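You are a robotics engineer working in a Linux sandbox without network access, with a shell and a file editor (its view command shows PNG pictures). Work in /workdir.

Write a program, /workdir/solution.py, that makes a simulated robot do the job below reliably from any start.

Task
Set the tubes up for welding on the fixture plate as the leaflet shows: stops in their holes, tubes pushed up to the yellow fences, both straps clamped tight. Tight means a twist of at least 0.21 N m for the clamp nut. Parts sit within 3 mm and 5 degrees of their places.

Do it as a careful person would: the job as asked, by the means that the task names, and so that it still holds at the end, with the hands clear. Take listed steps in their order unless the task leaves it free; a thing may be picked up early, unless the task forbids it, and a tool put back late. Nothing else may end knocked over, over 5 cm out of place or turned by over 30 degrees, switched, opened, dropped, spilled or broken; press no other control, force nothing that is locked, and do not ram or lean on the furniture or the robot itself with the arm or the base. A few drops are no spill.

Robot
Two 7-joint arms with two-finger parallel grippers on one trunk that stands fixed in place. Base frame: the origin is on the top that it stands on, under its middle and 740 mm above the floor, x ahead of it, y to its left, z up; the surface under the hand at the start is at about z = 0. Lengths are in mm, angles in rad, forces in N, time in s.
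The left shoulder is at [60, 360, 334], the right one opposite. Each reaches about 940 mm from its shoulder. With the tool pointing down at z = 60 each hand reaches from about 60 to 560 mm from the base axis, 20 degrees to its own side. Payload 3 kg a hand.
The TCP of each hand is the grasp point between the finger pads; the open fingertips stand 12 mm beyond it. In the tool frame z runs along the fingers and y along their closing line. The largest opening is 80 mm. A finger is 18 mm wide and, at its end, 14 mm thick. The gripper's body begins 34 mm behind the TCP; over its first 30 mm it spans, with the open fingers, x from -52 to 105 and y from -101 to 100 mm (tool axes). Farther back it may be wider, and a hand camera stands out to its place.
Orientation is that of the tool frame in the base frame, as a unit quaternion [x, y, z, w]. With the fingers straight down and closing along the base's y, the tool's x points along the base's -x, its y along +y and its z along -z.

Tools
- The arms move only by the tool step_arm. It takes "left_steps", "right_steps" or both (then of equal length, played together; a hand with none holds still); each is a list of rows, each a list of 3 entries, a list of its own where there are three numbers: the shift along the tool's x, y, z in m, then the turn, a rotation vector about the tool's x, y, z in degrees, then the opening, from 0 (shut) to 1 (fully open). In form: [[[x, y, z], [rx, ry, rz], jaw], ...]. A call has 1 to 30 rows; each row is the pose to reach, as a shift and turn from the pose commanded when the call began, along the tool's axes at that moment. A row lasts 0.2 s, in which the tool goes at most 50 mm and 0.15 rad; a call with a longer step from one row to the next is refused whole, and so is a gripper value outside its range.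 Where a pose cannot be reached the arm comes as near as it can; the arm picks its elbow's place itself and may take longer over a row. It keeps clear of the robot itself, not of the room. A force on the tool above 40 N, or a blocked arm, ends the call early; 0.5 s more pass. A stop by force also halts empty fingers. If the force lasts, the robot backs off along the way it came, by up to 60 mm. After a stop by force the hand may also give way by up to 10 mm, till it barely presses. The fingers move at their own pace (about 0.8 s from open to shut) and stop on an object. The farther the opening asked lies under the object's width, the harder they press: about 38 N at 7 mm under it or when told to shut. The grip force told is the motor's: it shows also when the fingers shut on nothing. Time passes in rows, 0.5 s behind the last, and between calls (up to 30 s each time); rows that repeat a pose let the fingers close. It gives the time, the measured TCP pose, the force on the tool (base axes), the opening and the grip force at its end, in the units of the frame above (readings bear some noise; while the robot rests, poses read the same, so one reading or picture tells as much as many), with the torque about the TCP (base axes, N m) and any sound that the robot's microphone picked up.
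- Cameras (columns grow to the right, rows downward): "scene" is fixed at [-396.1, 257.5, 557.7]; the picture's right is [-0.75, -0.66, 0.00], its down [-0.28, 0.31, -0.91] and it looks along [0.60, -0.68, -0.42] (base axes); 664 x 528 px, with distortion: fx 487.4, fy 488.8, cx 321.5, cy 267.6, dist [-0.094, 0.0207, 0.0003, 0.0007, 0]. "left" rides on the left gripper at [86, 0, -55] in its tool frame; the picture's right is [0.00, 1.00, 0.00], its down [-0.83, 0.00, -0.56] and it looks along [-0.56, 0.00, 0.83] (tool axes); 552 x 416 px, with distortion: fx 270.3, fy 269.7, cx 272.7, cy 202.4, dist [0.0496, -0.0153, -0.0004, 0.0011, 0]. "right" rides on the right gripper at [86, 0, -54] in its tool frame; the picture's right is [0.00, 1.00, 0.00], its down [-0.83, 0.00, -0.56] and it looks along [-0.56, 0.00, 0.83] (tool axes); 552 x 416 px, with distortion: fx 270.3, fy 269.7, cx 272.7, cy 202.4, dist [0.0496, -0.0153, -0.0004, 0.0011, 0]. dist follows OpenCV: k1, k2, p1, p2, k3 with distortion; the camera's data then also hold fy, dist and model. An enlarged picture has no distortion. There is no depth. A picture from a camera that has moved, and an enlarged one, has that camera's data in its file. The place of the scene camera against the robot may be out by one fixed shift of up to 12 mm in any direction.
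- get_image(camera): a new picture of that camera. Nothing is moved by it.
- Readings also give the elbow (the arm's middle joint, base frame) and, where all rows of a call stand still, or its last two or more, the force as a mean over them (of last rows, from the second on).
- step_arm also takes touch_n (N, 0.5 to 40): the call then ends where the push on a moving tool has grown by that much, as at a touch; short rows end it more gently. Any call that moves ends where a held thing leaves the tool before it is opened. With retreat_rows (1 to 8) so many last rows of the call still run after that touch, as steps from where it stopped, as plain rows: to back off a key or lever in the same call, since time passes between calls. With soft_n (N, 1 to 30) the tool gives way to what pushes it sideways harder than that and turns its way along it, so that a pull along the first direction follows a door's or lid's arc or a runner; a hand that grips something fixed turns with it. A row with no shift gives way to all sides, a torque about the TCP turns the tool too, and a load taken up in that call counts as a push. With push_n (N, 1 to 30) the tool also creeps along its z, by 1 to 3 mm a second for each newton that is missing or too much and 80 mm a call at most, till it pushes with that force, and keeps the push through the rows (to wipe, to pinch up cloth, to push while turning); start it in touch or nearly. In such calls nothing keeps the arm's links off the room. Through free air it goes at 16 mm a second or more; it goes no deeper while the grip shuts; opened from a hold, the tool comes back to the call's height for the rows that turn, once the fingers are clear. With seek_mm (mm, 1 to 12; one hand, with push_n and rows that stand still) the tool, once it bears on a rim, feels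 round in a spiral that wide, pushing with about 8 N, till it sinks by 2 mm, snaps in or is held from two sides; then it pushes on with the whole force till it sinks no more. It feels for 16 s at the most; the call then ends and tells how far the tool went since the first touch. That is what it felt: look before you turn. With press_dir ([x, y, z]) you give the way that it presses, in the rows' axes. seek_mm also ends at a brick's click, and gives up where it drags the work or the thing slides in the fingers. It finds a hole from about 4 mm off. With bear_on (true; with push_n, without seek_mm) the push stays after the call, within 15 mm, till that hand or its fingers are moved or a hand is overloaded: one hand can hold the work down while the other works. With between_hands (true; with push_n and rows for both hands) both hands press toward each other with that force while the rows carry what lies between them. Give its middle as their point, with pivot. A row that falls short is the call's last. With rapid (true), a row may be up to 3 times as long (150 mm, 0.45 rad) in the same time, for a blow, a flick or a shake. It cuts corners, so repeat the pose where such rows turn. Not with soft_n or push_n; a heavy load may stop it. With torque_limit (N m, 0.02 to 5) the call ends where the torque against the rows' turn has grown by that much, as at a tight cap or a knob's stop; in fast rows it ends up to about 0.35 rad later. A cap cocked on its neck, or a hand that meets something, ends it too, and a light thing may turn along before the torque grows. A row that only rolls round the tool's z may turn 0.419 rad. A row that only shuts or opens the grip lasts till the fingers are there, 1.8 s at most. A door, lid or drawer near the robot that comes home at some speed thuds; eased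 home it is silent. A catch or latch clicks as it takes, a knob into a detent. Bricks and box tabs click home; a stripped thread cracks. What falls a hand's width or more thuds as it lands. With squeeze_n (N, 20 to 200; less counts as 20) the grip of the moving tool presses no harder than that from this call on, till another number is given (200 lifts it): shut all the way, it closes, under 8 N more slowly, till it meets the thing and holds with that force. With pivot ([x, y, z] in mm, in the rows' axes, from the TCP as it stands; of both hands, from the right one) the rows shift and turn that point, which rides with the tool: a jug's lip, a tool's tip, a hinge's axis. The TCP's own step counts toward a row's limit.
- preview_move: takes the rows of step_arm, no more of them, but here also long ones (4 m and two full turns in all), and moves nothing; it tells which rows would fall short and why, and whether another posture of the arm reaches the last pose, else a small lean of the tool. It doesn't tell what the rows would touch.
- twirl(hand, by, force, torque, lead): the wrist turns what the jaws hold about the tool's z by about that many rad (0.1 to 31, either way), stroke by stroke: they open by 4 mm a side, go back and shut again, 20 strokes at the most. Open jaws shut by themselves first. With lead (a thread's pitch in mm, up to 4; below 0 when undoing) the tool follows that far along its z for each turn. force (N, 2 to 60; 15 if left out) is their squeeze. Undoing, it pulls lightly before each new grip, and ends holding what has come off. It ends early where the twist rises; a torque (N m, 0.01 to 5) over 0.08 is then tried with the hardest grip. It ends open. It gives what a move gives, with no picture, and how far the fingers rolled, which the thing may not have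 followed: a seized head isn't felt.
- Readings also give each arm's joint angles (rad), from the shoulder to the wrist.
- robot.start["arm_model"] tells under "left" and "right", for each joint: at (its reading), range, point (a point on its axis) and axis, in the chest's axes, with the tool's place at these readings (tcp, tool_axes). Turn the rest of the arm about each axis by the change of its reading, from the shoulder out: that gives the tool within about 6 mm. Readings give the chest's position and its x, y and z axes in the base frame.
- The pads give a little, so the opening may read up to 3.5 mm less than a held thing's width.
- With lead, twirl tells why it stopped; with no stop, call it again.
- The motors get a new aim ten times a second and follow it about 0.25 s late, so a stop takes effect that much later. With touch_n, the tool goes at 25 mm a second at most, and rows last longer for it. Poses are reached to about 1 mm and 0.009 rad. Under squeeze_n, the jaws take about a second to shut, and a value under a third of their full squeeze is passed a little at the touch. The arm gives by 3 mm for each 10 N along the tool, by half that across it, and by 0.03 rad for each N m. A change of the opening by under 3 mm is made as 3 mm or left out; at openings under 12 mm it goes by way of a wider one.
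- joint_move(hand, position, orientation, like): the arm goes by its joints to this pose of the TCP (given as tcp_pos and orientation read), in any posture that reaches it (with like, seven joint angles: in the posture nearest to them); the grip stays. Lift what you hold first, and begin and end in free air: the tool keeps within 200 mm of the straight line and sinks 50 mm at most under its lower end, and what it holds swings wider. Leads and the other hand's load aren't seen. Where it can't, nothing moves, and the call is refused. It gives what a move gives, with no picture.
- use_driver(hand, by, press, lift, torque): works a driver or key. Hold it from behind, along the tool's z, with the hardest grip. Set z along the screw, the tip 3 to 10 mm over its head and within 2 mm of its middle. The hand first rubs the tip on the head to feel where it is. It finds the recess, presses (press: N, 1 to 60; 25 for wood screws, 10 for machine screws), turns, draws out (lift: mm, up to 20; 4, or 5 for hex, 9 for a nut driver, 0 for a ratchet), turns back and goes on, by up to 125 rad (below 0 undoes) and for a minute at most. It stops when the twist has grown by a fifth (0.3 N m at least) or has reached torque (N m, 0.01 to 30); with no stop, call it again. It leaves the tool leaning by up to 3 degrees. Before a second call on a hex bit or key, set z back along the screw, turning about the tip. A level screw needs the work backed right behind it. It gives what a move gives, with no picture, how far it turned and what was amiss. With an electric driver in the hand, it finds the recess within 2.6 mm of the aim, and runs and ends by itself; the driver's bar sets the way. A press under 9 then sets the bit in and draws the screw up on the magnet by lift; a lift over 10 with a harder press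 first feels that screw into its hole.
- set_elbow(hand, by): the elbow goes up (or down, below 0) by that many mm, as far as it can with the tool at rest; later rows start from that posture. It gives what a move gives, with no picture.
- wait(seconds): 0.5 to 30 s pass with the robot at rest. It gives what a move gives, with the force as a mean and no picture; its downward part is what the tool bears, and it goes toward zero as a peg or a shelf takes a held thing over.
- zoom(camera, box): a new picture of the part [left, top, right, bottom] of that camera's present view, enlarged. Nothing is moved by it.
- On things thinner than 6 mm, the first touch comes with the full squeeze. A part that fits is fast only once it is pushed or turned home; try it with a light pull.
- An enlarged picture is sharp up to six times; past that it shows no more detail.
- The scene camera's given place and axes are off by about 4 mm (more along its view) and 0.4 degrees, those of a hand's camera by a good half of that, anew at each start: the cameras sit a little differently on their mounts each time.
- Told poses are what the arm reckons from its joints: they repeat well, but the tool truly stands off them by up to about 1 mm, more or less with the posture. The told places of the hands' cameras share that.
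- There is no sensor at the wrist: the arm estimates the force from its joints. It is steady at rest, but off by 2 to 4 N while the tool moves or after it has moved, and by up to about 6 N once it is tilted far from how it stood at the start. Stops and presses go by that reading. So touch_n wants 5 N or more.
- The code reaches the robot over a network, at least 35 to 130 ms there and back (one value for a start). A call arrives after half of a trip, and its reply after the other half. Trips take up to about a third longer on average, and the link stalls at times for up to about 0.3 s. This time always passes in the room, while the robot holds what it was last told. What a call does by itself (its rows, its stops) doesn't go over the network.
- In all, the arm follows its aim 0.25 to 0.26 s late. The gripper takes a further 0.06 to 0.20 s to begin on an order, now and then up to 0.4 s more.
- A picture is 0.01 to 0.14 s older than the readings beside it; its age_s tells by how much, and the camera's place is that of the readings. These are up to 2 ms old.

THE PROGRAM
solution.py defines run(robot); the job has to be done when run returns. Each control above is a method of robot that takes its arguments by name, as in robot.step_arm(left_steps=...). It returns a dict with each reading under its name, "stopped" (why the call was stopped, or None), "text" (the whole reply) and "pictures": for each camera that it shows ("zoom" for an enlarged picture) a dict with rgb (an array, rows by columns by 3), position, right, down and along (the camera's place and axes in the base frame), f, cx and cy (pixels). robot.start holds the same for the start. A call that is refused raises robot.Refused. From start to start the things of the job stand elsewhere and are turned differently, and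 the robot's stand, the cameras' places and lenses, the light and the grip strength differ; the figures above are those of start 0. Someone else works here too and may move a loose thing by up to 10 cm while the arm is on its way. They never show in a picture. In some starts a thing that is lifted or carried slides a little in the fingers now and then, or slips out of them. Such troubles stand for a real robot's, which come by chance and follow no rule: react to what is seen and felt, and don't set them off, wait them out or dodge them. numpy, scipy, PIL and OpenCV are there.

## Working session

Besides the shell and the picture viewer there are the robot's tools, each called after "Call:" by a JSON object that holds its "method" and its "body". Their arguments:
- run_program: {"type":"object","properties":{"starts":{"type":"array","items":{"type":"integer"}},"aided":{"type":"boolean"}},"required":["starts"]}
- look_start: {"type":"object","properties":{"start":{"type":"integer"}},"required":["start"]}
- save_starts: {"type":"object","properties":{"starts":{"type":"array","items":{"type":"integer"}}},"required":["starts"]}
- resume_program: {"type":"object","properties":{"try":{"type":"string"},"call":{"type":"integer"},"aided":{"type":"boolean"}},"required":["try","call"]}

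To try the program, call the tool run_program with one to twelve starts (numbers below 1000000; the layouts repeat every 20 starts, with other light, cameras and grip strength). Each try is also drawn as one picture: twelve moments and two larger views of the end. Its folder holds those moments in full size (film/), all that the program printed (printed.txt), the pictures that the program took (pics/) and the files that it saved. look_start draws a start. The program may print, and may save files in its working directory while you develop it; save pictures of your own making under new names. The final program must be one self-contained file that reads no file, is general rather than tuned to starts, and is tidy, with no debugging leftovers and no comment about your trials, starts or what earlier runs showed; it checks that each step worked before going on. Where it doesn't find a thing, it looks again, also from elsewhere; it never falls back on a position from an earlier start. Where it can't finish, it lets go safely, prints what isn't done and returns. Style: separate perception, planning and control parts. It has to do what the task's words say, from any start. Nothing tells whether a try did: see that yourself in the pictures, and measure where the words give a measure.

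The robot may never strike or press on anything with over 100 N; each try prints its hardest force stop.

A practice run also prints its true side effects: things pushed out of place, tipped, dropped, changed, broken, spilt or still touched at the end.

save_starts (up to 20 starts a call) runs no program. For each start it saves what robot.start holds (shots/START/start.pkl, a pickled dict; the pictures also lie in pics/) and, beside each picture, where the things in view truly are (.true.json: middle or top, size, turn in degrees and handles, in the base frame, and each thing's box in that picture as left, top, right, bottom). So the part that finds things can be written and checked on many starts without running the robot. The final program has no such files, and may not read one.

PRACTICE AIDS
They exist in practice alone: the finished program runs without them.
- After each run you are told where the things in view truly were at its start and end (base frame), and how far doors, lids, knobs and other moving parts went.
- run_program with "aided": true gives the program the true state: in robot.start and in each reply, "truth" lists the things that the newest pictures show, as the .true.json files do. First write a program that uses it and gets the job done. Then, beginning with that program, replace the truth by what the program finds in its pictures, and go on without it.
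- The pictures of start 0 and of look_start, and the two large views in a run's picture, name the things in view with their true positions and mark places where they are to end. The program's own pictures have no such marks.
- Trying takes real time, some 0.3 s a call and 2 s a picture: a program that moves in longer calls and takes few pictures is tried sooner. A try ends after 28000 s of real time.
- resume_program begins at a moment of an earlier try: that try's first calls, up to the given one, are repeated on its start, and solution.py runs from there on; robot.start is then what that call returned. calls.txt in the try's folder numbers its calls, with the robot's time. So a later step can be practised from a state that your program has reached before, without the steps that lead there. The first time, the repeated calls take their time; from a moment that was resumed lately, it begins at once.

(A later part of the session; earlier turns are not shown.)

```bash
cd /workdir && cat src/80_job.py
```

```text
# ======================================================================================
# The job: the leaflet's steps
# ======================================================================================

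ATTEMPTS = 10            # at one step
SETBACKS = 40            # in all
ERRANDS = 8              # to get at one part
OVERSHOOT = 1.2          # of a push against a fence

# How far above its place a part may first touch, and from how high it may be let go.
FIRST_TOUCH = {LONG_TUBE: 9, STRAP: 26, NUT: 7}
LAST_DROP = {STOP: SEATED, LONG_TUBE: 8, SHORT_TUBE: 7, STRAP: 5, NUT: SEATED}

STEPS = ([("put_in", STOP, seat) for seat in STOP_SEATS]
         + [("put_in", LONG_TUBE, FAR_TUBE_SEAT), ("push_home", LONG_TUBE, FAR_TUBE_SEAT),
            ("put_in", LONG_TUBE, NEAR_TUBE_SEAT), ("push_back", LONG_TUBE, NEAR_TUBE_SEAT)]
         + [("put_in", SHORT_TUBE, seat) for seat in SHORT_TUBE_SEATS]
         + [("look_over", LONG_TUBE, NEAR_TUBE_SEAT),
            ("push_home", SHORT_TUBE, SHORT_TUBE_SEATS[0]),
            ("push_home", LONG_TUBE, NEAR_TUBE_SEAT), ("check", LONG_TUBE, NEAR_TUBE_SEAT)]
         + [("put_in", STRAP, seat) for seat in STRAP_SEATS] + [("check", STRAP, STRAP_SEATS[-1])]
         + [(action, NUT, seat) for seat in NUT_SEATS for action in ("put_in", "tighten")]
         + [("check", NUT, NUT_SEATS[-1])])


def drop_points(seat):
    """Where a part may be let go for a seat, as shifts along the plate's axes with costs."""
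    if seat is FAR_TUBE_SEAT:
        return [((-21, -9, 0), 0.0)]
    if seat is NEAR_TUBE_SEAT:
        return [((x, -y, 0), y / 50) for x in (20, 28) for y in (9, 50, 80, 110)]
    if seat is SHORT_TUBE_SEATS[0]:
        return [((-0.6, -0.8, z), z / 2) for z in (5.5, 9.5)]
    if seat in SHORT_TUBE_SEATS:
        return [((-0.6, 0, 0), 0.0)]
    if seat in NUT_SEATS:
        return [((0, 0, THREAD_RUN), 0.0)]
    return [((0, 0, 0), 0.0)]


class Job:
    def __init__(self, robot):
        self.robot = robot
        self.hand = Hand(robot)
        self.scene = Scene()
        self.planner = Planner(self.scene)
        self.lookout = Lookout(self.hand, self.planner)

    # ---- moving one part ----

    def go_to(self, station):
        try:
            self.hand.travel(station, self.scene.solids())
        except Misfit:
            self.planner.failed.append(station.tool)
            raise

    def check_way(self, way, station, part=None):
        """Makes sure that a way which has been shifted is still free and in reach."""
        room = hand_clearance(between(way, 7), station.opening, self.scene.solids(part)).min()
        if room < 0.3:
            raise Misfit("there is less room for the hand than it seemed")
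        if not self.hand.reaches(*way):
            self.planner.failed.append(way[-1])
            self.hand.dead_ends.append(self.hand.joints)
            raise Misfit("the arm cannot follow the way")

    def hover_over(self, part, station):
        """Goes to a station and looks again; returns its way, fitted to the part."""
        self.go_to(station)
        planned = part.pose
        try:
            self.lookout.remeasure(part)
        except Trouble:
            self.planner.failed.append(station.tool)
            raise
        motion = part.pose @ planned.inverse()
        if part.kind.is_round and part.is_upright and planned.R[2, 2] > 0.9:
            motion = Pose(part.pose.p - planned.p)
        if np.trace(motion.R) < 2.9:
            raise Misfit(f"{part} lies otherwise than it seemed")
        way = station.moved(motion)
        self.check_way(way, station, part)
        return way

    def pick(self, transfer):
        part = transfer.part
        way = self.hover_over(part, transfer.pick)
        if self.hand.descend(way) > SEATED:
            self.planner.failed.append(way[-1])
            raise Trouble(f"the fingers met something beside {part}")
        off = self.hand.pose.twist_to(way[-1]) * (1, 0, 1, 0, 1, 0)
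        self.hand.grasp(part.kind, Pose().nudged(off) @ transfer.grip.tool.inverse())
        self.scene.parts.remove(part)
        self.hand.withdraw()

    def carry(self, targets, station=None, exactly=True):
        """Brings the held part over one of the targets; returns the way down and the station."""
        hand, scene = self.hand, self.scene
        for _ in range(3):
            station = station or self.planner.placing(hand.held, hand.held.pose.inverse(), targets)
            if station is None:
                break
            try:
                self.go_to(station)
                shift = plate_shift(self.lookout.measure_held(exactly), scene)
                way = station.moved(station.label.shifted(shift)
                                    @ hand.held.pose.inverse() @ station.tool.inverse())
                self.check_way(way, station)
                return way, station
            except Misfit:
                station = None
        return None

    def lower(self, way):
        """Sets the held part down, and tells whether it is deep enough to be let go."""
        hand, kind = self.hand, self.hand.held.kind
        if kind is STOP:
            hand.peck(way, PIN_LENGTH)
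        elif kind is SHORT_TUBE:
            hand.tuck_in(way, *tucking(way[-1], hand.held, self.scene.plate))
        elif hand.descend(way, FIRST_TOUCH[kind]) > LAST_DROP[kind] and kind.bore:
            hand.feel_for_stud()
        hand.check_hold()
        if hand.is_blocked:
            self.planner.failed.append(way[-1])
        return hand.pose.p[2] - way[-1].p[2] <= LAST_DROP[kind]

    def let_go(self, station, rest):
        """Opens the fingers; the part drops to the level of the given pose."""
        kind, pose = self.hand.held.kind, self.hand.release(station.opening)
        level = Rotation.align_vectors([rest.R[:, 2]], [pose.R[:, 2]])[0].as_matrix()
        self.scene.parts.append(Part(kind, Pose((*pose.p[:2], rest.p[2]), level @ pose.R)))
        return self.scene.parts[-1]

    def set_aside(self, station=None):
        """Lays the held part on the bare bench."""
        carried = station and self.carry([], station, exactly=False)
        carried = carried or first(self.carry(places, exactly=False)
                                   for places in self.planner.resting_places(self.hand.held))
        if not carried:
            raise Trouble(f"the {self.hand.held.kind.name} cannot be set down in this grip")
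        way, station = carried
        self.hand.descend(way)
        self.let_go(station, station.label)
        self.hand.withdraw()

    def drag(self, stroke):
        hand, part = self.hand, stroke.part
        way = self.hover_over(part, stroke.station)
        rise = max(hand.descend(way[:3]), 0)
        if rise > 2 * SEATED:
            self.planner.failed.append(way[2])
            raise Trouble(f"the fingers met something above {part}")
        hand.draw(*(pose.shifted(rise * UP) for pose in way[2:4]))
        hand.way_out = way[4:]
        hand.withdraw()
        part.pose = part.pose.shifted(way[3].p - way[2].p)
        self.lookout.remeasure(part)

    def shove(self, stroke, firmly=True):
        """Pushes a part against something firm, or else creeps up to the stroke's very end."""
        hand, way = self.hand, stroke.station.way
        self.go_to(stroke.station)
        self.check_way(way, stroke.station, stroke.part)
        if hand.descend(way[:3]) > SEATED:
            self.planner.failed.append(way[2])
            raise Trouble(f"the fingers met something beside {stroke.part}")
        heading = unit(way[3].p - way[2].p)
        hand.way_out = way[4:]
        hand.move(way[3].shifted((OVERSHOOT if firmly else -OVERSHOOT) * heading),
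                  step=4, rest=1, touch_n=FIRM_TOUCH)
        if not firmly:
            hand.creep(way[3], heading, 2 * HOLE_PITCH if stroke.station.opening else 0)
        hand.move(hand.commanded.shifted(-3 * heading), step=3)
        hand.withdraw()
        stroke.part.pose = stroke.target

    def rake(self, raking):
        hand, station = self.hand, raking.stroke.station
        self.pick(raking.rake)
        self.go_to(station)
        self.lookout.measure_held(exactly=True)
        start = station.way[2]
        shift = (start @ RAKE_GRIP.tool.inverse())(RAKE_TIP) - (start @ hand.held.pose)(RAKE_TIP)
        way = [pose.shifted(shift) for pose in station.way]
        self.check_way(way, station, raking.part)
        if hand.descend(way[:3]) < 8:
            hand.way_out = way[4:]
            hand.move(way[3], step=3, rest=2, touch_n=FIRM_TOUCH)
        else:
            self.planner.failed.append(way[2])
        hand.withdraw()
        raking.part.pose = raking.stroke.target
        self.set_aside(raking.rake.place)
        self.lookout.survey()

    def run_errand(self, errand):
        if errand.part.seat:
            self.scene.unseat(errand.part)
        if isinstance(errand, Transfer):
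            self.pick(errand)
            self.set_aside(errand.place)
        elif isinstance(errand, Raking):
            self.rake(errand)
        elif errand.is_drag:
            self.drag(errand)
        else:
            self.shove(errand)

    def fetch(self, kind, targets):
        """Picks a part up in a grip that suits the targets, after making room if need be."""
        for _ in range(ERRANDS):
            if kind in (STRAP, NUT) and self.open_steps()[0][1] is not kind:
                raise Misfit("what had to make way goes back first")
            parts = self.scene.loose(kind)
            parts = list(filter(self.scene.is_on_plate, parts)) or parts
            if not parts:
                raise Trouble(f"no loose {kind.name} is to be seen")
            transfer = self.planner.transfer(parts, targets)
            if transfer:
                self.pick(transfer)
                return transfer.place
            errand = first(map(self.planner.freeing, parts))
            if errand is None:
                break
            self.run_errand(errand)
        raise Trouble(f"no {kind.name} can be gripped")

    # ---- the steps ----

    def put_in(self, kind, seat):
        """Brings a part to its seat, or next to it if it is to be pushed or screwed home."""
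        plate = self.scene.plate
        self.make_way(kind, seat)
        targets = [(plate @ seat.shifted(shift), cost) for shift, cost in drop_points(seat)]
        station = self.fetch(kind, targets)
        for _ in range(3 if kind is SHORT_TUBE else 2):
            carried = self.carry(targets, station)
            if not carried:
                raise Trouble(f"the {kind.name} cannot be put in with this grip")
            way, station = carried
            if self.lower(way):
                break
            station = None
        else:
            raise Trouble(f"the {kind.name} does not go down into its place")
        rest = plate @ seat
        if kind is NUT:
            rest = rest.shifted((THREAD_RUN - self.hand.start_thread(self.scene.furniture)) * UP)
        part = self.let_go(station, rest)
        part.seat = seat
        if kind.is_round:
            part.pose = rest

    def make_way(self, kind, seat):
        """Takes stray parts off the plate, and those that bar the way to a seat."""
        scene = self.scene
        barring = scene.barring(kind, seat)
        if seat in STOP_SEATS[:2] and scene.seated(NEAR_TUBE_SEAT):
            self.push_home(LONG_TUBE, NEAR_TUBE_SEAT)
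            if not self.planner.can_seat(kind, seat):
                barring = scene.barring(LONG_TUBE, NEAR_TUBE_SEAT)
        for part in barring:
            scene.unseat(part)
        for _ in range(ERRANDS):
            errand = first(self.planner.freeing(part, 2 * (kind is STRAP or not part.kind.is_round))
                           for part in sorted(scene.loose(), key=lambda p: p.kind is LONG_TUBE)
                           if part.kind is not kind and scene.is_on_plate(part))
            if errand is None:
                break
            self.run_errand(errand)
        if kind is LONG_TUBE and any(map(scene.is_on_plate, scene.loose(SHORT_TUBE))):
            raise Trouble("a short tube bars the way for a long one")

    def push_home(self, kind, seat):
        """Pushes a tube up to the left fence and across to its place, till it is seen there.

        The near tube goes across first, so that it does not rub along its stops.
        """
        part, place = self.scene.seated(seat), self.scene.plate @ seat
        for tolerance in (1.1, 1.1, 1.5, 1.9, 2.1, 2.3, 2.6):
            self.lookout.inspect(part)
            along, across, _ = part.pose.R.T @ (place.p - part.pose.p)
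            askew = abs(np.sin(part.pose.yaw - place.yaw)) * kind.half[0]
            is_short = kind is LONG_TUBE and abs(along) > tolerance + 0.3
            is_aside = abs(across) + askew / 2 > tolerance
            if not is_short and not is_aside:
                return
            across_first = is_aside and not (is_short and seat is FAR_TUBE_SEAT)
            stroke = (across_first and self.planner.closing_up(part, across)
                      or is_short and self.planner.shoving(part, 0, along))
            if stroke:
                (self.drag if stroke.is_drag else self.shove)(stroke)
        raise Trouble(f"{part} does not go home")

    def push_back(self, _, seat):
        """Brings the near tube close to its stops, so that the short ones fit in.

        A push against the stops would lift them out of their holes.
        """
        scene, tube = self.scene, self.scene.seated(seat)
        if all(map(scene.seated, SHORT_TUBE_SEATS)):
            return
        for tolerance in (0.5, 0.5, 0.5, 0.6, 0.6, 0.7, 0.8, 0.9, 1.0):
            self.lookout.inspect(tube)
            along = tube.pose.inverse()(scene.plate(seat.p))[0]
            if abs(along) > 14:
                stroke = self.planner.shoving(tube, 0, along - 7 * np.sign(along))
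            elif scene.gaps_at_stops(tube).max() > tolerance:
                stroke = self.planner.backing(tube)
            else:
                return self.look_over()
            if stroke:
                self.shove(stroke, firmly=False)
        raise Trouble(f"{tube} does not go back to its stops")

    def tighten(self, _, seat):
        """Runs a nut down on its strap, draws it tight and proves it."""
        hand, nut = self.hand, self.scene.seated(seat)
        station = self.planner.turning(nut)
        if station is None:
            raise Trouble(f"there is no room to turn {nut}")
        self.planner.failed.append(station.tool)
        self.go_to(station)
        way = station.moved(Pose(plate_shift(hand.look(), self.scene)))
        self.check_way(way, station, nut)
        height = hand.feel_nut(way)
        hand.set_opening(station.opening)
        if hand.descend([*way[:-1], way[-1].shifted(max(height, 0) * UP)]) > SEATED:
            raise Trouble(f"the fingers met something beside {nut}")
        winder = Winder(hand, way[-1].p, height, self.scene.furniture)
        try:
            winder.run_down()
        finally:
            nut.pose = (self.scene.plate @ seat).shifted(winder.centre - winder.seat)
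        winder.draw_tight()
        winder.prove()
        self.go_to(station)
        if hand.feel_nut(way) > SEATED:
            raise Misfit(f"{nut} is not down on its strap")

    def look_over(self, *_):
        self.lookout.check_fixture()

    def check(self, *_):
        """Measures all parts on the fixture, and opens the steps again for those that are off."""
        scene = self.scene
        self.look_over()
        for part in scene.parts:
            if part.seat is not None and not part.kind.is_round:
                along, across, turn = scene.off_seat(part, part.seat)
                if np.hypot(along, across) > 2.6 or turn > np.radians(4):
                    can_be_lifted = part.kind is STRAP and not any(map(scene.seated, NUT_SEATS))
                    (scene.unseat if can_be_lifted else scene.reopen)(part)
                    raise Misfit(f"{part} is {np.hypot(along, across):.1f} mm and "
                                 f"{np.degrees(turn):.1f} degrees off")

    def open_steps(self):
        return [(action, kind, seat) for action, kind, seat in STEPS
                if not self.scene.seated(seat)
                or action not in {"put_in", *self.scene.seated(seat).done}]

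    def free_hand(self):
        self.hand.withdraw()
        if self.hand.held:
            self.set_aside()

    def recover(self, attempt):
        """After trouble: empties the hand and looks round."""
        for _ in range(3):
            try:
                self.free_hand()
                return self.lookout.survey(attempt)
            except Trouble as trouble:
                print(f"Once more: {trouble}.")
        raise Trouble("the hand cannot get free")

    def work(self):
        """Takes the first open step, till none is left."""
        rest_left_arm(self.robot)
        self.lookout.first_survey()
        setbacks = []
        while self.open_steps():
            action, kind, seat = step = self.open_steps()[0]
            if setbacks.count(step) >= ATTEMPTS or len(setbacks) >= SETBACKS:
                raise Trouble(f"the attempts with the {kind.name} have run out")
            try:
                getattr(self, action)(kind, seat)
                self.hand.withdraw()
                self.scene.seated(seat).done.add(action)
            except Misfit as misfit:
                print(f"Planning anew: {misfit}.")
                setbacks.append(step)
                if self.hand.held:
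                    self.recover(len(setbacks))
            except Trouble as trouble:
                print(f"Looking again: {trouble}.")
                setbacks.append(step)
                self.recover(len(setbacks))

    def run(self):
        try:
            self.work()
            print("The tubes are set up and both straps are clamped.")
        except Trouble as trouble:
            print(f"The job is not finished: {trouble}.")
            print("Not done: " + ", ".join(f"{action.replace('_', ' ')} ({kind.name})"
                                           for action, kind, _ in self.open_steps()) + ".")
            try:
                self.free_hand()
            except Trouble as further:
                print(f"The hand stays as it is: {further}.")


def run(robot):
    Job(robot).run()
```

```bash
cd /workdir; cat src/00_head.py src/20_things.py src/60_control.py
```

```text
"""Sets an end panel up for tack welding on the fixture plate, as the leaflet shows.

Parts: geometry, perception, planning, control and the job itself.
Lengths are in mm, angles in rad and forces in N unless a name says otherwise.
"""
import itertools
from dataclasses import dataclass, field, replace
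from functools import lru_cache

import cv2
import numpy as np
from scipy.optimize import least_squares
from scipy.sparse.csgraph import dijkstra
from scipy.spatial.transform import Rotation


# ======================================================================================
# The things of the job, and the set-up that the leaflet shows
# ======================================================================================

@dataclass(frozen=True)
class Kind:
    """A sort of part. Its frame is in the middle of its body, x along a bar, z up."""
    name: str
    size: tuple
    colour: str
    count: int
    is_round: bool = False
    bore: float = 0.0

    @property
    def width(self):
        return self.size[1]

    @property
    def half(self):
        return np.array(self.size) / 2

    @property
    def turns(self):
        """Turns about its z that leave it looking the same."""
        return [Pose(R=r) for r in rot_z(np.arange(0, 6.28, np.pi / (12 if self.is_round else 1)))]


STOP = Kind("stop", (24, 24, 23), "blue", 6, is_round=True)
LONG_TUBE = Kind("long tube", (275, 25, 25), "steel", 2)
SHORT_TUBE = Kind("short tube", (124, 25, 25), "steel", 3)
STRAP = Kind("strap", (170, 22, 12), "red", 2, bore=9.5)
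NUT = Kind("nut", (30, 30, 12), "brass", 2, is_round=True, bore=8.6)
KINDS = (STOP, LONG_TUBE, SHORT_TUBE, STRAP, NUT)
PIN_RADIUS, PIN_LENGTH = 7.7, 11.5
STOP_PROFILES = ([(11.7, -11.5), (11.7, 8.5), (10, 11.5)], [(7.3, -23), (7.3, -11.5)])
THREAD_LEAD = 1.25
THREAD_RUN = 7.7         # that a nut goes down from where it meets the thread
NUT_PROFILE = [(14.8, -2), (14.8, 5.3), (14.2, 6)]       # of its knurled disc, above a hub

# The plate's frame is on its top, in the hole next to the corner of the fences.
PLATE_HEIGHT = 20.0
HOLE_PITCH = 50.0
FENCE = 38.0
STUDS = [(-50.0, 0.0), (-50.0, -150.0)]
STUD_HEIGHT = 48.0
HOLES = np.array([(x, y, 0.0) for x in -HOLE_PITCH * np.arange(4)
                  for y in -HOLE_PITCH * np.arange(6) if (x, y) not in STUDS])
ACROSS = rot_z(np.pi / 2)
STOP_SEATS = [Pose((x, y, 11.5)) for x, y in
              ((-150, 0), (-150, -200), (-50, -50), (-50, -100), (-50, -200), (-50, -250))]
FAR_TUBE_SEAT = Pose((25.5, -99.5, 12.5), ACROSS)
NEAR_TUBE_SEAT = Pose((-123.5, -99.5, 12.5), ACROSS)
SHORT_TUBE_SEATS = [Pose((-49, y, 12.5)) for y in (25.5, -75, -225)]
STRAP_SEATS = [Pose((x, y, 31)) for x, y in STUDS]
NUT_SEATS = [Pose((x, y, 43)) for x, y in STUDS]
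BACKED_UP = NEAR_TUBE_SEAT.shifted((-1.6, 0, 0))         # while the short tubes go in
SEATS = {STOP: STOP_SEATS, LONG_TUBE: [FAR_TUBE_SEAT, NEAR_TUBE_SEAT],
         SHORT_TUBE: SHORT_TUBE_SEATS, STRAP: STRAP_SEATS, NUT: NUT_SEATS}

LEAFLET_WIDTH, LEAFLET_LENGTH, LEAFLET_DEPTH, LEAFLET_LEAN = 420.0, 306.0, 193.0, np.radians(30)
BLOCK_HALF, BLOCK_HEIGHT = (48.0, 75.0), 18.0


@dataclass(eq=False)
class Part:
    kind: Kind
    pose: Pose
    seat: Pose = None        # its place on the fixture, once it is there
    done: set = field(default_factory=set)       # the steps that it has been through there

    def __str__(self):
        return f"the {self.kind.name} at ({self.pose.p[0]:.0f}, {self.pose.p[1]:.0f})"

    @property
    def is_upright(self):
        return self.pose.R[2, 2] > 0.9

    @property
    def is_lying(self):
        """Whether it is a stop on its side."""
        return self.kind is STOP and abs(self.pose.R[2, 2]) < 0.5

    @property
    def heading(self):
        """Of its length."""
        if self.kind.is_round:
            return np.arctan2(*self.pose.R[1::-1, 2]) if self.is_lying else 0.0
        return self.pose.yaw

    @property
    def ends(self):
        return self.pose(np.outer((1, -1), self.kind.half * (1, 0, 0)))

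    @property
    def bottom(self):
        return min(solid.bounds()[0][2] for solid in self.solids)

    @property
    def top(self):
        return max(solid.bounds()[1][2] for solid in self.solids)

    def turned(self, axes):
        """The same part with other axes, resting on the same level."""
        other = Part(self.kind, Pose(self.pose.p, axes))
        return Part(self.kind, other.pose.shifted((self.bottom - other.bottom) * UP))

    @property
    def solids(self):
        half = self.kind.half
        body = Solid(self.pose, tuple(half), half[0] if self.kind.is_round else 0.0)
        if self.kind is not STOP:
            return [body]
        return [body, post(0, 0, PIN_RADIUS, (-half[2] - PIN_LENGTH, -half[2]), self.pose)]

    @property
    def balls(self):
        """Its shape as balls, for checks against solids."""
        x, y, z = self.kind.half
        if self.kind.is_round:
            local = beads((0, 0, 0), (0, 0, -z if self.kind is STOP else 0), x + 1, 2)
        else:
            local = as_balls(box_surface((-x, x), (-y, y), (-z, z), 13))
        return np.c_[self.pose(local[:, :3]), local[:, 3]]


def span(kind, grip):
    """A part's size between the jaws; a stop may be held end on."""
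    return kind.size[2] + PIN_LENGTH if abs(grip.R[2, 1]) > 0.7 else kind.width


def resting_height(kind):
    """Of a part's middle above what it stands on."""
    return kind.half[2] + (PIN_LENGTH if kind is STOP else 0)


def lying_axes(heading):
    """A stop on its side, its top end toward the heading."""
    return rot_z(heading) @ rot_y(np.pi / 2)


def fixture_solids(plate):
    outer = FENCE + 20
    return ([block((-178, 60), (-278, 60), (-PLATE_HEIGHT, 0), plate),
             block((FENCE, outer), (-260, outer), (0, 20), plate),
             block((-159, outer), (FENCE, outer), (0, 20), plate)]
            + [post(x, y, 4, (0, STUD_HEIGHT), plate) for x, y in STUDS]
            + [post(x, y, 6, (20, 21.5), plate) for x, y in
               ((48, 48), (48, -100), (48, -250), (-50, 48), (-150, 48))])


def leaflet_solids(foot, width=LEAFLET_WIDTH):
    """The leaning sheet and its stand; foot is the middle of its lower edge, x into it."""
    across = (-width / 2, width / 2)
    return [block((0, 130), across, (0, LEAFLET_LENGTH), foot @ Pose(R=rot_y(LEAFLET_LEAN))),
            block((0, LEAFLET_DEPTH), across, (0, 4), foot)]


def block_solid(middle):
    return block((-BLOCK_HALF[0], BLOCK_HALF[0]), (-BLOCK_HALF[1], BLOCK_HALF[1]),
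                 (0, BLOCK_HEIGHT), middle)


ROBOT_BASES = [s for y in (-360, 360) for s in (
    post(60, y, 76, (0, 330)), block((-100, 65), (y - 98, y + 98), (0, 140)))] + [
    post(0, 0, 30, (0, 1500)), post(0, 0, 56, (0, 75)), block((-130, 80), (-40, 40), (70, 110))]
TABLE = block((-2000, 2000), (-2000, 2000), (-100, 0))


@dataclass
class Scene:
    """What is known of the bench."""
    plate: Pose = None
    furniture: list = field(default_factory=list)
    clutter: list = field(default_factory=list)
    parts: list = field(default_factory=list)
    bench: tuple = None      # least and greatest x and y of the bench top
    bare: np.ndarray = None  # points of it round which nothing lies

    @property
    def floor(self):
        """The level of the bench top, as the hand camera has it."""
        return self.plate.p[2] - PLATE_HEIGHT

    def solids(self, without=None):
        return ([TABLE] + self.furniture + self.clutter
                + [s for part in self.parts if part is not without for s in part.solids])

    def loose(self, kind=None):
        return [part for part in self.parts if kind in (None, part.kind) and part.seat is None]

    def movable(self):
        """The parts that may be taken out of the way; under a strap or nut all stay in place."""
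        straps = list(map(self.seated, STRAP_SEATS))
        free = [strap for strap, seat in zip(straps, NUT_SEATS) if strap and not self.seated(seat)]
        return self.loose() + free if any(straps) else self.parts

    def barring(self, kind, seat):
        """The parts that have to come off again before one goes back into its seat."""
        if kind in (STRAP, NUT) or any(map(self.seated, NUT_SEATS)):
            return []
        tubes = [other for other in SHORT_TUBE_SEATS
                 if kind is LONG_TUBE or np.linalg.norm(other.p - seat.p) < 30]
        return list(filter(None, map(self.seated, STRAP_SEATS + tubes + [seat])))

    @property
    def is_complete(self):
        return all(sum(part.kind is kind for part in self.parts) == kind.count for kind in KINDS)

    def without(self, parts):
        return replace(self, parts=[part for part in self.parts if part not in parts])

    def seated(self, seat):
        return first(part for part in self.parts if part.seat is seat)

    def reopen(self, part):
        """The steps for a part, and the pushes for the long tubes, are to be taken again."""
        for other in filter(None, (part, *map(self.seated, SEATS[LONG_TUBE]))):
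            other.done.clear()

    def unseat(self, part):
        self.reopen(part)
        part.seat = None

    def is_on_plate(self, part):
        return fixture_solids(self.plate)[0].distance(part.pose.p * (1, 1, 0) + 10 * UP) < 0

    def is_sunk(self, part):
        """Whether a part would reach into the plate where that has no hole."""
        foot = self.plate.inverse()(part.pose(-resting_height(part.kind) * UP))
        return (self.is_on_plate(part) and part.bottom < self.plate.p[2] - 6
                and np.linalg.norm((HOLES - foot)[:, :2], axis=1).min() > 4)

    def off_seat(self, part, seat):
        """How far a part lies from a seat along and across it, and by how much it is turned."""
        place = self.plate @ seat
        along, across, _ = np.abs(place.inverse()(part.pose.p))
        turn = 0.0 if part.kind.is_round else abs(wrap(part.pose.yaw - place.yaw, np.pi))
        return along, across, turn

    def gaps_at_stops(self, tube):
        """How far the near tube has to go back at each of its two stops."""
        (x0, y0, _), (x1, y1, _) = self.plate.inverse()(tube.ends)
        return np.array([x0 + (x1 - x0) * (seat.p[1] - y0) / (y1 - y0) - BACKED_UP.p[0]
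                         for seat in STOP_SEATS[:2]])


# ======================================================================================
# Control
# ======================================================================================

ROW_TURN = 0.13
MAX_ROWS = 30
TOUCH, FIRM_TOUCH = 8.0, 13.0
SEATED = 2.0             # how far above the end of a way the hand may come to a stand
DRAG_PRESS = 5.5         # by which the hand aims below a part that it drags, for about 20 N
NUT_OPENING = 42.0
STROKE = 2.6             # that the hand rolls in one go
BINDING_TWIST = 0.42     # N m, that a running nut is not forced beyond
PROOF_TWIST = 0.25       # N m, that a tight nut has to withstand
PECKS = np.vstack([(0, 0, 0), 0.9 * circle(5)[[0, 2, 4, 1, 3]]])


class Arm:
    """One arm: keeps its latest readings and turns wanted poses into calls."""

    def __init__(self, robot, side):
        self.robot, self.side = robot, side
        self.calibration = Calibration()
        self.read(robot.start)
        self.commanded = self.pose
        self.jaw = min(self.opening / FULL_OPENING, 1.0)

    def read(self, reply):
        name = self.side + "_"
        self.reply = reply
        self.readings = np.array(reply[name + "joint angles"], float)
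        self.joints = self.readings + self.calibration.offsets
        axes = Rotation.from_quat(reply[name + "orientation"]).as_matrix()
        self.pose = self.calibration.corrected(Pose(reply[name + "tcp_pos"], axes), self.readings)
        self.opening = float(reply[name + "gripper_width"])

    @property
    def is_blocked(self):
        return "blocked" in (self.reply.get("stopped") or "")

    def rows(self, targets, step):
        """Rows that lead from the commanded pose through the targets in straight lines."""
        rows, last = [], self.commanded
        for target in targets:
            twist = last.twist_to(target)
            count = int(max(np.linalg.norm(twist[:3]) / step,
                            np.linalg.norm(twist[3:]) / ROW_TURN)) + 1
            rows += [last.nudged(twist * (k + 1) / count) for k in range(count)]
            last = target
        return rows

    def encode(self, poses):
        twists = [self.commanded.twist_to(pose) for pose in poses]
        return {self.side + "_steps": [[(t[:3] / 1000).tolist(), np.degrees(t[3:]).tolist(),
                                        self.jaw] for t in twists]}

    def play(self, poses, **options):
        """Runs the rows; False if they were stopped or fell short."""
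        for begin in range(0, len(poses), MAX_ROWS):
            part = poses[begin:begin + MAX_ROWS]
            try:
                self.read(self.robot.step_arm(**self.encode(part), **options))
            except self.robot.Refused as refusal:
                raise Trouble(f"a move was refused ({refusal})") from refusal
            if self.reply["stopped"] or "out of reach" in self.reply["text"]:
                self.commanded = self.pose
                return False
            self.commanded = self.pose if "push_n" in options else part[-1]
        return True

    def move(self, *targets, step=20.0, rest=0, **options):
        """Moves in straight lines, by at most step mm a row, and rests for some rows."""
        rows = self.rows(targets, step)
        return self.play(rows + rows[-1:] * rest, **options)

    def reaches(self, *targets):
        """Asks the controller whether it could move through the targets."""
        rows = self.rows(targets, 12.0)
        rows = [rows[int(k)] for k in np.linspace(0, len(rows) - 1, min(len(rows), MAX_ROWS))]
        return "fall short" not in self.robot.preview_move(**self.encode(rows))["text"]

    def set_opening(self, opening, **options):
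        self.jaw = float(np.clip(opening / FULL_OPENING, 0, 1))
        self.play([self.commanded] * 2, **options)

    def swing_to(self, joints, halvings=4):
        """Goes to a posture by its joints, in shorter legs if a long one is refused.

        False if it is refused even so, or stopped.
        """
        readings = joints - self.calibration.offsets
        told = Postures(readings).tool()
        try:
            self.read(self.robot.joint_move(
                hand=self.side, position=told.p.tolist(), like=readings.tolist(),
                orientation=Rotation.from_matrix(told.R).as_quat().tolist()))
        except self.robot.Refused:
            return halvings > 0 and all(self.swing_to(posture, halvings - 1)
                                        for posture in ((self.joints + joints) / 2, joints))
        self.commanded = self.pose if self.reply["stopped"] else Postures(joints).tool()
        return not self.reply["stopped"]
```

```bash
cd /workdir && cat src/70_lookout.py; cat exp/nut3.py exp/gauge.py exp/spike.py exp/debug.py; cat build.sh
```

```text
# ======================================================================================
# The job: looking round
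# ======================================================================================

ANYTHING_ON_THE_BENCH = block((-2000, 2000), (-2000, 2000), (0, TALLEST))
ANY_LOW_THING = block((-2000, 2000), (-2000, 2000), (0, 70))
SURVEY_SHIFTS = ((0, 0), (-50, 45), (25, 85), (-85, 0))
CLOSE_PITCHES = (26, 14, 34)
CALIBRATION_VIEWS = ((0, 30, 200), (-90, 30, 250), (180, 20, 230), (90, 0, 190), (0, 0, 190),
                     (-90, 0, 190))      # yaw and pitch in degrees, distance


class Lookout:
    """Takes the hand camera round and keeps the scene up to date."""

    def __init__(self, hand, planner):
        self.hand, self.planner, self.scene = hand, planner, planner.scene

    def view(self, point, distance, yaws, pitches, solids):
        """A list of one view of the point, or of none if the camera cannot get there."""
        station = self.planner.viewing(np.array(point, float), distance, yaws, pitches, solids)
        if station is None:
            return []
        try:
            self.hand.travel(station, solids)
        except Misfit:
            return []
        return [self.hand.look()]

    def high_view(self, x, y, yaw, height=450):
        scene = self.scene
        solids = (scene.solids() + [ANY_LOW_THING] if scene.parts
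                  else wall_solids(scene.bench) + [ANYTHING_ON_THE_BENCH])
        return self.view((x, y, 0), height, (yaw, yaw + 45, yaw - 45), (34, 22, 10), solids)

    def find_fixture(self):
        """Until the walls are seen, only the room that the arm takes up counts as free."""
        arm = Postures(self.hand.joints)
        x, y, _, radius = np.hstack([arm.link_balls(), arm.on_tool(COARSE_HAND_BALLS)])[0].T
        self.scene.bench = np.array([(0, max(*(x + radius), 650)), (min(*(y - radius), -600), 0)])
        views = []
        for x, y in ((280, -400), (280, -250), (330, -470), (280, -50)):
            views += self.high_view(x, y, 0, 480)
            self.scene.plate = find_plate(views[-1:])
            if self.scene.plate:
                return views[-1:]
        raise Trouble("the fixture plate is not to be seen")

    def sweep(self, views, exploring=False, shift=(0, 0)):
        """Adds views from above that cover the job's share of the bench."""
        x, y, _ = self.scene.plate((-85, -110, 0))
        for stand in range(len(views), 6):
            if exploring:
                self.scene.bench = find_bench(views)
            (_, back), (right, _) = self.scene.bench
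            stands = [(x, y, 0), (x, right + 190, 0), (x + 240, y, 180),
                      (back - 190, right + 170, 180), (back - 190, y + 400, 180),
                      (x - 40, y + 400, 0)]
            views += self.high_view(*(stands[stand] + np.r_[shift, 0]))
        return views

    def first_survey(self):
        """Finds the fixed things, calibrates the camera on the plate, then finds the parts."""
        scene = self.scene
        views = self.sweep(self.find_fixture(), exploring=True)
        self.find_furniture(views)
        close = [view for yaw, pitch, distance in CALIBRATION_VIEWS for view in self.view(
            scene.plate((-30, -125, 0)), distance, yaw + np.array([0, 30, -30]),
            (pitch, pitch + 15), scene.furniture + [ANY_LOW_THING])]
        self.hand.calibration, scene.plate = calibrate(views + close, scene.plate)
        self.find_furniture(views)
        self.take_stock(views)
        if not scene.is_complete:
            self.survey(1)

    def find_furniture(self, views):
        scene = self.scene
        scene.bench = find_bench(views)
        scene.furniture = fixture_solids(scene.plate) + wall_solids(scene.bench)
        scene.furniture += filter(None, [find_block(views, scene.plate)])
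        scene.furniture += find_leaflets(views, scene.bench, scene.furniture + ROBOT_BASES)

    def take_stock(self, views):
        scene = self.scene
        scene.parts = [p for p in scene.parts if p.seat is not None] + find_parts(views, scene)
        for tube, seat in itertools.product(scene.loose(LONG_TUBE), SEATS[LONG_TUBE]):
            if not scene.seated(seat) and np.less(scene.off_seat(tube, seat), (60, 25, 0.15)).all():
                tube.seat = seat
        scene.clutter = []
        scene.clutter = find_clutter(views, scene.bench, scene.solids()[1:] + ROBOT_BASES)
        scene.bare = find_bare_bench(views, scene)

    def survey(self, attempt=0):
        """Finds the parts anew, from further places as long as one is missing."""
        views = []
        for k in range(attempt, attempt + 2):
            views += self.sweep([], shift=SURVEY_SHIFTS[k % len(SURVEY_SHIFTS)])
            self.review_seats(views)
            self.take_stock(views)
            if self.scene.is_complete:
                return

    def review_seats(self, views):
        """Finds out which seats are taken; False if a part has left its seat."""
        scene, all_there = self.scene, True
        for kind, seat in ((kind, seat) for kind in KINDS for seat in SEATS[kind]):
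            part = scene.seated(seat)
            if not part and kind is LONG_TUBE:
                continue
            place = scene.plate @ seat.shifted(THREAD_RUN * (kind is NUT) * UP)
            fit = settle(part or Part(kind, place, seat), views, scene.solids(part), 5.0)
            if fit.seen < 0.35:
                continue
            if part and fit.match < (0.3 if kind is NUT else 0.55):
                scene.unseat(part)
                all_there = False
            elif part and not kind.is_round:
                if kind is LONG_TUBE and np.abs(fit.part.ends - part.ends).max() > 2.5:
                    scene.reopen(part)
                part.pose = fit.part.pose
            elif not part and fit.match > (0.35 if kind is NUT else 0.78) and np.less(
                    scene.off_seat(fit.part, seat), (5, 5, 0.1)).all():
                scene.parts.append(fit.part)
        return all_there

    def check_fixture(self):
        """Looks the fixture over from close by, for parts that are not down in their seats."""
        scene = self.scene
        views = [view for y, yaw in ((-35, 0), (-125, 180), (-165, 0))
                 for view in self.view(scene.plate((-50, y, 25)), 230,
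                                       yaw + np.array([0, 30, -30, 180]), CLOSE_PITCHES,
                                       scene.solids())]
        for view in views:
            view.camera = view.camera.shifted(-plate_shift(view, scene))
        for part in scene.parts:
            can_be_told = part.seat and part.kind is not NUT and len(views) > 1
            fit = can_be_told and unseated(part, views, scene)
            if fit:
                part.pose = fit.part.pose
                scene.unseat(part)
                raise Misfit(f"{part} is not down in its place")
        if not self.review_seats(views):
            raise Trouble("a part has left its place")

    def remeasure(self, part):
        """Corrects the poses of a part under the hand and of its neighbours."""
        views = [self.hand.look()]
        for other in sorted(self.scene.loose(), key=lambda p: p is part):
            if other is not part and clearance(part.balls[None], other.solids)[0] < 50:
                fit = fit_part(other, views, self.scene.solids(other), ON_A_LEVEL, 4.0)
                if fit.match > 0.8 and fit.seen > 0.6:
                    other.pose = fit.part.pose
        fit = settle(part, views, self.scene.solids(part))
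        least = 0.25 if part.seat else 0.45 if part.kind is STOP else 0.6
        if fit.match < least or fit.seen < 0.15:
            raise Trouble(f"{part} is no longer there")
        part.pose = fit.part.pose

    def measure_held(self, exactly):
        """Corrects the held part's pose in the hand, and returns the view."""
        hand = self.hand
        part = Part(hand.held.kind, hand.pose @ hand.held.pose)
        views = [hand.look()]
        fit = fit_held(part, views)
        if fit.match > (0.4 if part.kind is STOP else 0.5):
            hand.held.pose = hand.pose.inverse() @ fit.part.pose
        elif exactly:
            raise Trouble(f"the {part.kind.name} sits askew in the fingers")
        return views[0]

    def inspect(self, part):
        """Measures a part on the fixture from above."""
        yaws = np.degrees(part.pose.yaw) + np.array([90, -90, 60, -60, 120, -120, 0, 180])
        views = self.view(part.pose.p, 130 + part.kind.size[0] / 2.5, yaws, CLOSE_PITCHES,
                          self.scene.solids())
        if not views:
            raise Trouble(f"{part} cannot be looked at")
        fit = settle(part, views, self.scene.solids(part))
        if fit.match < 0.6:
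            raise Trouble(f"{part} is not to be seen where it was put")
        part.pose = fit.part.pose.shifted(-plate_shift(views[0], self.scene))


STEPS=[("put_in", LONG_TUBE, FAR_TUBE_SEAT),("put_in", LONG_TUBE, NEAR_TUBE_SEAT)]+[("put_in", STRAP, s) for s in STRAP_SEATS]+[(a, NUT, s) for s in NUT_SEATS for a in ("put_in","tighten")]

_Y=[]
def _yaw(h,c):
    r=h.robot.get_image(camera='right')
    t=r.get('truth') or []
    if isinstance(t,dict): t=t.get('things') or sum([v if isinstance(v,list) else v.get('things',[]) for v in t.values()],[])
    c=[x for x in t if 'nut' in x['name'] and np.linalg.norm(np.array(x['centre'][:2])-c[:2])<10]
    return c and int(c[0]['yaw'])
_wrap(Winder,'stroke',after=lambda r,dt,w,pace,**k:w.height<1.4 and _Y.append('%s%s%s'%('B' if pace>0.2 else 'P' if k.get('torque_limit')==PROOF_TWIST else '[%.1f]'%w.height,_yaw(w.hand,w.seat),'*%.1f'%r[0] if r[1] else '')))
def _flush(*a): log('  X',*a,*_Y); _Y.clear()
_wrap(Job,'tighten',after=lambda *a:_flush())

def run(robot):
    np.set_printoptions(precision=2,suppress=True,linewidth=200)
    h=Hand(robot); h.jaw=0.0
    def state(tag):
        r=robot.get_image(camera='right'); t=r.get('truth') or []
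        if isinstance(t,dict): t=t.get('things') or sum([v if isinstance(v,list) else v.get('things',[]) for v in t.values()],[])
        c=[x for x in t if ('nut' in x['name'] or 'strap' in x['name']) and np.linalg.norm(np.array(x['centre'][:2])-h.pose.p[:2])<10]
        print(tag,h.pose.p,h.reply['right_contact_force'],h.reply['right_torque'][2],(h.reply.get('stopped') or '')[20:80],[(x['centre'],x['yaw']) for x in c])
        return c
    print(state('start'))
    s=robot.zoom(camera='scene',box=[200,200,500,440]); cv2.imwrite('z.png',s['pictures']['zoom']['rgb'][...,::-1])
    if robot.start.get('stopped'): return
    c=h.commanded.p.copy()
    for k in range(10):
        h.roll(c-k*0.2*THREAD_LEAD/6.28*UP,0.2,0.12,THREAD_LEAD,torque_limit=0.42); state(k)


# ---- development only: logging to log.txt and saving of views ----
import pickle, time, builtins, re
Arm.force=property(lambda a:np.array(a.reply.get(a.side+'_mean force',a.reply[a.side+'_contact_force']))); Arm.torque=property(lambda a:np.array(a.reply[a.side+'_torque']))
np.set_printoptions(precision=2,suppress=True,linewidth=200)
_log=open('log.txt','w'); _J=[None]; _n=[0]
def log(*a):
    j=_J[0]; builtins.print('%4.0f'%(j.hand.reply.get('clock',0) if j else 0),*a,file=_log,flush=True)
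def print(*a):
    log('PRINT',*a)
    if a[0][:1].isupper(): builtins.print(a[0][:130])
def _wrap(cls,name,before=None,after=None):
    f=getattr(cls,name) if cls else globals()[name]
    def g(*a,**k):
        if before: before(*a,**k)
        t=time.time(); r=f(*a,**k)
        if after: after(r,time.time()-t,*a,**k)
        return r
    setattr(cls,name,g) if cls else globals().__setitem__(name,g)
def _why(a): return re.sub(r'stopped |\(right hand\)|; the commanded pose.*|the force on the tool ','',a.reply['stopped'] or '')[:170]+' '.join(re.findall(r'[^\n]*out of reach[^\n]*',a.reply['text']))[:150]
def _pitch(t): return round(float(np.degrees(np.arccos(-t.R[2,2].clip(-1,1))*np.sign(t.R[2,0]))))
def _tool(t): return '(%.0f,%.0f,%.1f y%d p%d)'%(*t.p,np.degrees(np.arctan2(-t.R[0,1],t.R[1,1])),_pitch(t))
def _keep(v,dt,h,p):
    _n[0]+=1; v.n=_n[0]; d=dict(p); d.update(tool_p=h.pose.p,tool_R=h.pose.R,q=h.readings,opening=h.opening,mount=h.calibration.mount,offsets=h.calibration.offsets,wood=h.wood)
    j=_J[0]; d['parts']=[(x.kind.name,x.pose.p,x.pose.R,x.seat is not None) for x in j.scene.parts]; d['plate']=j.scene.plate and (j.scene.plate.p,j.scene.plate.R)
    d['held']=h.held and (h.held.kind.name,h.held.pose.p,h.held.pose.R)
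    pickle.dump(d,open('v%03d.pkl'%_n[0],'wb'))
_wrap(Job,'run',lambda j:_J.__setitem__(0,j)); _wrap(Hand,'view_of',after=_keep)
_wrap(Lookout,'take_stock',after=lambda r,dt,l,v:log('stock v%d'%_n[0],'%.0fs'%dt,[len(l.scene.loose(k)) for k in KINDS],'plate',l.scene.plate.p,'clutter',[c.pose.p.round().tolist() for c in l.scene.clutter if c.pose.p[1]<l.scene.plate.p[1]+330]))
_SEATS=STOP_SEATS+[FAR_TUBE_SEAT,NEAR_TUBE_SEAT]+SHORT_TUBE_SEATS+STRAP_SEATS+NUT_SEATS
def _dump(j):
    sc=j.scene; P=lambda p:(p.p,p.R); S=lambda l:[(P(s.pose),s.half,s.rounding) for s in l]
    return dict(plate=P(sc.plate),furniture=S(sc.furniture),clutter=S(sc.clutter),bench=sc.bench,bare=sc.bare,mount=j.hand.calibration.mount,offsets=j.hand.calibration.offsets,wood=j.hand.wood,clock=j.hand.reply.get('clock'),
        parts=[(KINDS.index(p.kind),P(p.pose),p.seat and [s is p.seat for s in _SEATS].index(True),p.done) for p in sc.parts])
def _load(j,d):
    sc=j.scene; S=lambda l:[Solid(Pose(*p),h,r) for p,h,r in l]
    sc.plate=Pose(*d['plate']); sc.furniture=S(d['furniture']); sc.clutter=S(d['clutter']); sc.bench=d['bench']; sc.bare=d['bare']; j.hand.calibration=Calibration(d['mount'],d.get('offsets',np.zeros(7))); j.hand.wood=d['wood']
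    sc.parts=[Part(KINDS[k],Pose(*p),None if s is None else _SEATS[s],*dn) for k,p,s,*dn in d['parts']]
_ck=[0]
def _checkpoint(j,k,s):
    _ck[0]+=1; log('== put_in',k.name,s.p,'ck%d'%_ck[0]); pickle.dump(_dump(j),open('ck%d.pkl'%_ck[0],'wb'))
_wrap(Job,'put_in',_checkpoint); _wrap(Job,'tighten',lambda j,k,s:log('== tighten'))
if 'CHECKPOINT' in globals():
    import base64
    Lookout.first_survey=lambda l:_load(_J[0],pickle.loads(base64.b64decode(CHECKPOINT)))
    rest_left_arm=lambda robot:None
_wrap(Job,'pick',lambda j,t:log('pick',t.part,'cost %.1f %.1f %.1f'%(t.grip.cost,t.pick.cost,t.place.cost),_tool(t.pick.tool),'->',_tool(t.place.tool),'open',t.pick.opening,t.place.opening),lambda r,dt,j,t:log('  picked w',j.hand.opening,'F',j.hand.force))
_wrap(None,'settle',after=lambda r,dt,p,v,s,*a:len(v)<3 and log('  settle v%d'%v[0].n,p.kind.name,'m %.2f s %.2f'%(r.match,r.seen),'d',r.part.pose.p-p.pose.p,'at',r.part.pose.p,'e %.2f'%r.ends))
_wrap(None,'fit_held',after=lambda r,dt,p,v:log('  held v%d'%v[0].n,'m %.2f s %.2f'%(r.match,r.seen),'d',(r.part.pose.p-p.pose.p)@v[0].tool.R,'deg',np.degrees(Rotation.from_matrix(r.part.pose.R@p.pose.R.T).as_rotvec()@v[0].tool.R),'e %.2f'%r.ends))
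_wrap(None,'plate_shift',after=lambda r,dt,v,s:log('  shift',r[:2]))
_wrap(Hand,'close_in',after=lambda r,dt,h,w,*a,**k:log('  descend gap %.1f'%r,'off',(h.pose.p-w[-1].p)[:2],'cmd',h.commanded.p-w[-1].p,'deg %.2f'%np.degrees(np.linalg.norm(h.pose.twist_to(w[-1])[3:])),'F',h.force,_why(h)))
_wrap(Hand,'draw',after=lambda r,dt,h,a,b:log('  drawn',h.pose.p-b.p,'F',h.force,_why(h)))
_wrap(Hand,'feel_for_stud',after=lambda r,dt,h:log('  seek',h.pose.p,'F',h.force,_why(h)))
_wrap(Lookout,'inspect',after=lambda r,dt,l,p,*a:log('  inspect v%d'%_n[0],p.kind.name,l.scene.plate.inverse()(p.pose.p)-(p.seat.p if p.seat else 0),'deg %.2f'%np.degrees(wrap(p.pose.yaw-l.scene.plate.yaw,np.pi/2))))
_wrap(Job,"shove",lambda j,s,**b:log("shove",b,s.station.opening,s.part,s.target.p-s.part.pose.p,_tool(s.station.way[2]),'cost %.1f'%s.station.cost))
_wrap(Job,'rake',lambda j,r:log('rake',r.part,r.stroke.target.p-r.part.pose.p,_tool(r.stroke.station.way[2]),'cost %.1f'%r.stroke.cost))
_wrap(Job,'drag',lambda j,s:log('drag',s.part,s.target.p-s.part.pose.p,_tool(s.station.way[2]),'cost %.1f'%s.station.cost))
_wrap(Arm,'play',after=lambda r,dt,a,p,**k:((not r and 'push_n' not in k and 'torque_limit' not in k) or k.get('touch_n',0)>10) and log('  play',r,a.pose.p,'want',p[-1].p,'F',a.force,_why(a)))
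_wrap(Arm,'swing_to',after=lambda r,dt,a,q,*x:(not r or np.abs(a.joints-q).max()>0.2) and log('  swing',r,q,a.joints,a.reply['stopped']))
_wrap(Planner,'freeing',after=lambda r,dt,pl,p,*a:log('freeing',p,type(r).__name__,r and r.part,'%.0fs'%dt))
_wrap(Hand,'roll',after=lambda r,dt,h,c,a,*x,**k:(h.reply['stopped'] or abs(r-a)>0.1 or 0<a<2 or np.abs(h.pose.p-c)[:2].max()>1.5 or abs(h.pose.p-c)[2]>2) and log('  roll %.2f of %.2f'%(r,a),x[0],h.pose.p-c,k.get('torque_limit'),_why(h)[:60]))
_wrap(Hand,'feel_nut',after=lambda r,dt,h,w:log('  felt %.1f'%r,'squeeze',h.squeeze,h.joints))
_wrap(Job,'tighten',after=lambda r,dt,j,k,s:log('  tight',j.hand.pose.p,j.hand.joints))
_wrap(Lookout,'review_seats',after=lambda r,dt,l,v:log('  review v%d'%_n[0],r,' '.join('%s(%.1f,%.1f,%.1f)'%(p.kind.name[:2],*(l.scene.plate.inverse()(p.pose.p)-p.seat.p)[:2],np.degrees(l.scene.off_seat(p,p.seat)[2])) for p in l.scene.parts if p.seat and not p.kind.is_round)))
_wrap(Hand,'creep',after=lambda r,dt,h,g,d,l:log('  creep left %.2f'%((g.p-h.pose.p)@d),'cmd %.2f'%((g.p-h.commanded.p)@d),'deg %.2f'%np.degrees(g.R[2]@g.twist_to(h.pose)[3:]),'F',h.force))
_wrap(Hand,'tuck_in',after=lambda r,dt,h,w,*a:log('  tucked',h.pose.p-w[-1].p,'F',h.force,'T',h.torque,_why(h)))
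_wrap(Winder,'__init__',after=lambda r,dt,w,*a:log('  winder span %.2f'%w.span,w.posture,w.hand.pose.p-w.centre))
_D=[]
_wrap(Winder,'take_posture',lambda w:_D.append('%.2f/%.1f'%(np.abs(w.hand.joints-w.posture).max(),np.linalg.norm(w.hand.pose.p-w.centre))),lambda r,dt,w:_D.append(_D.pop()+'>%.1f'%np.linalg.norm(w.hand.pose.p-w.centre)))
_wrap(Winder,'prove',after=lambda *a:(log('  drift',*_D),_D.clear()))
#!/bin/bash
# usage: build.sh [extra files appended]
cd /workdir; cat src/*.py "$@" > solution.py; cat src/*.py > core.py; python3 -m py_compile solution.py
```

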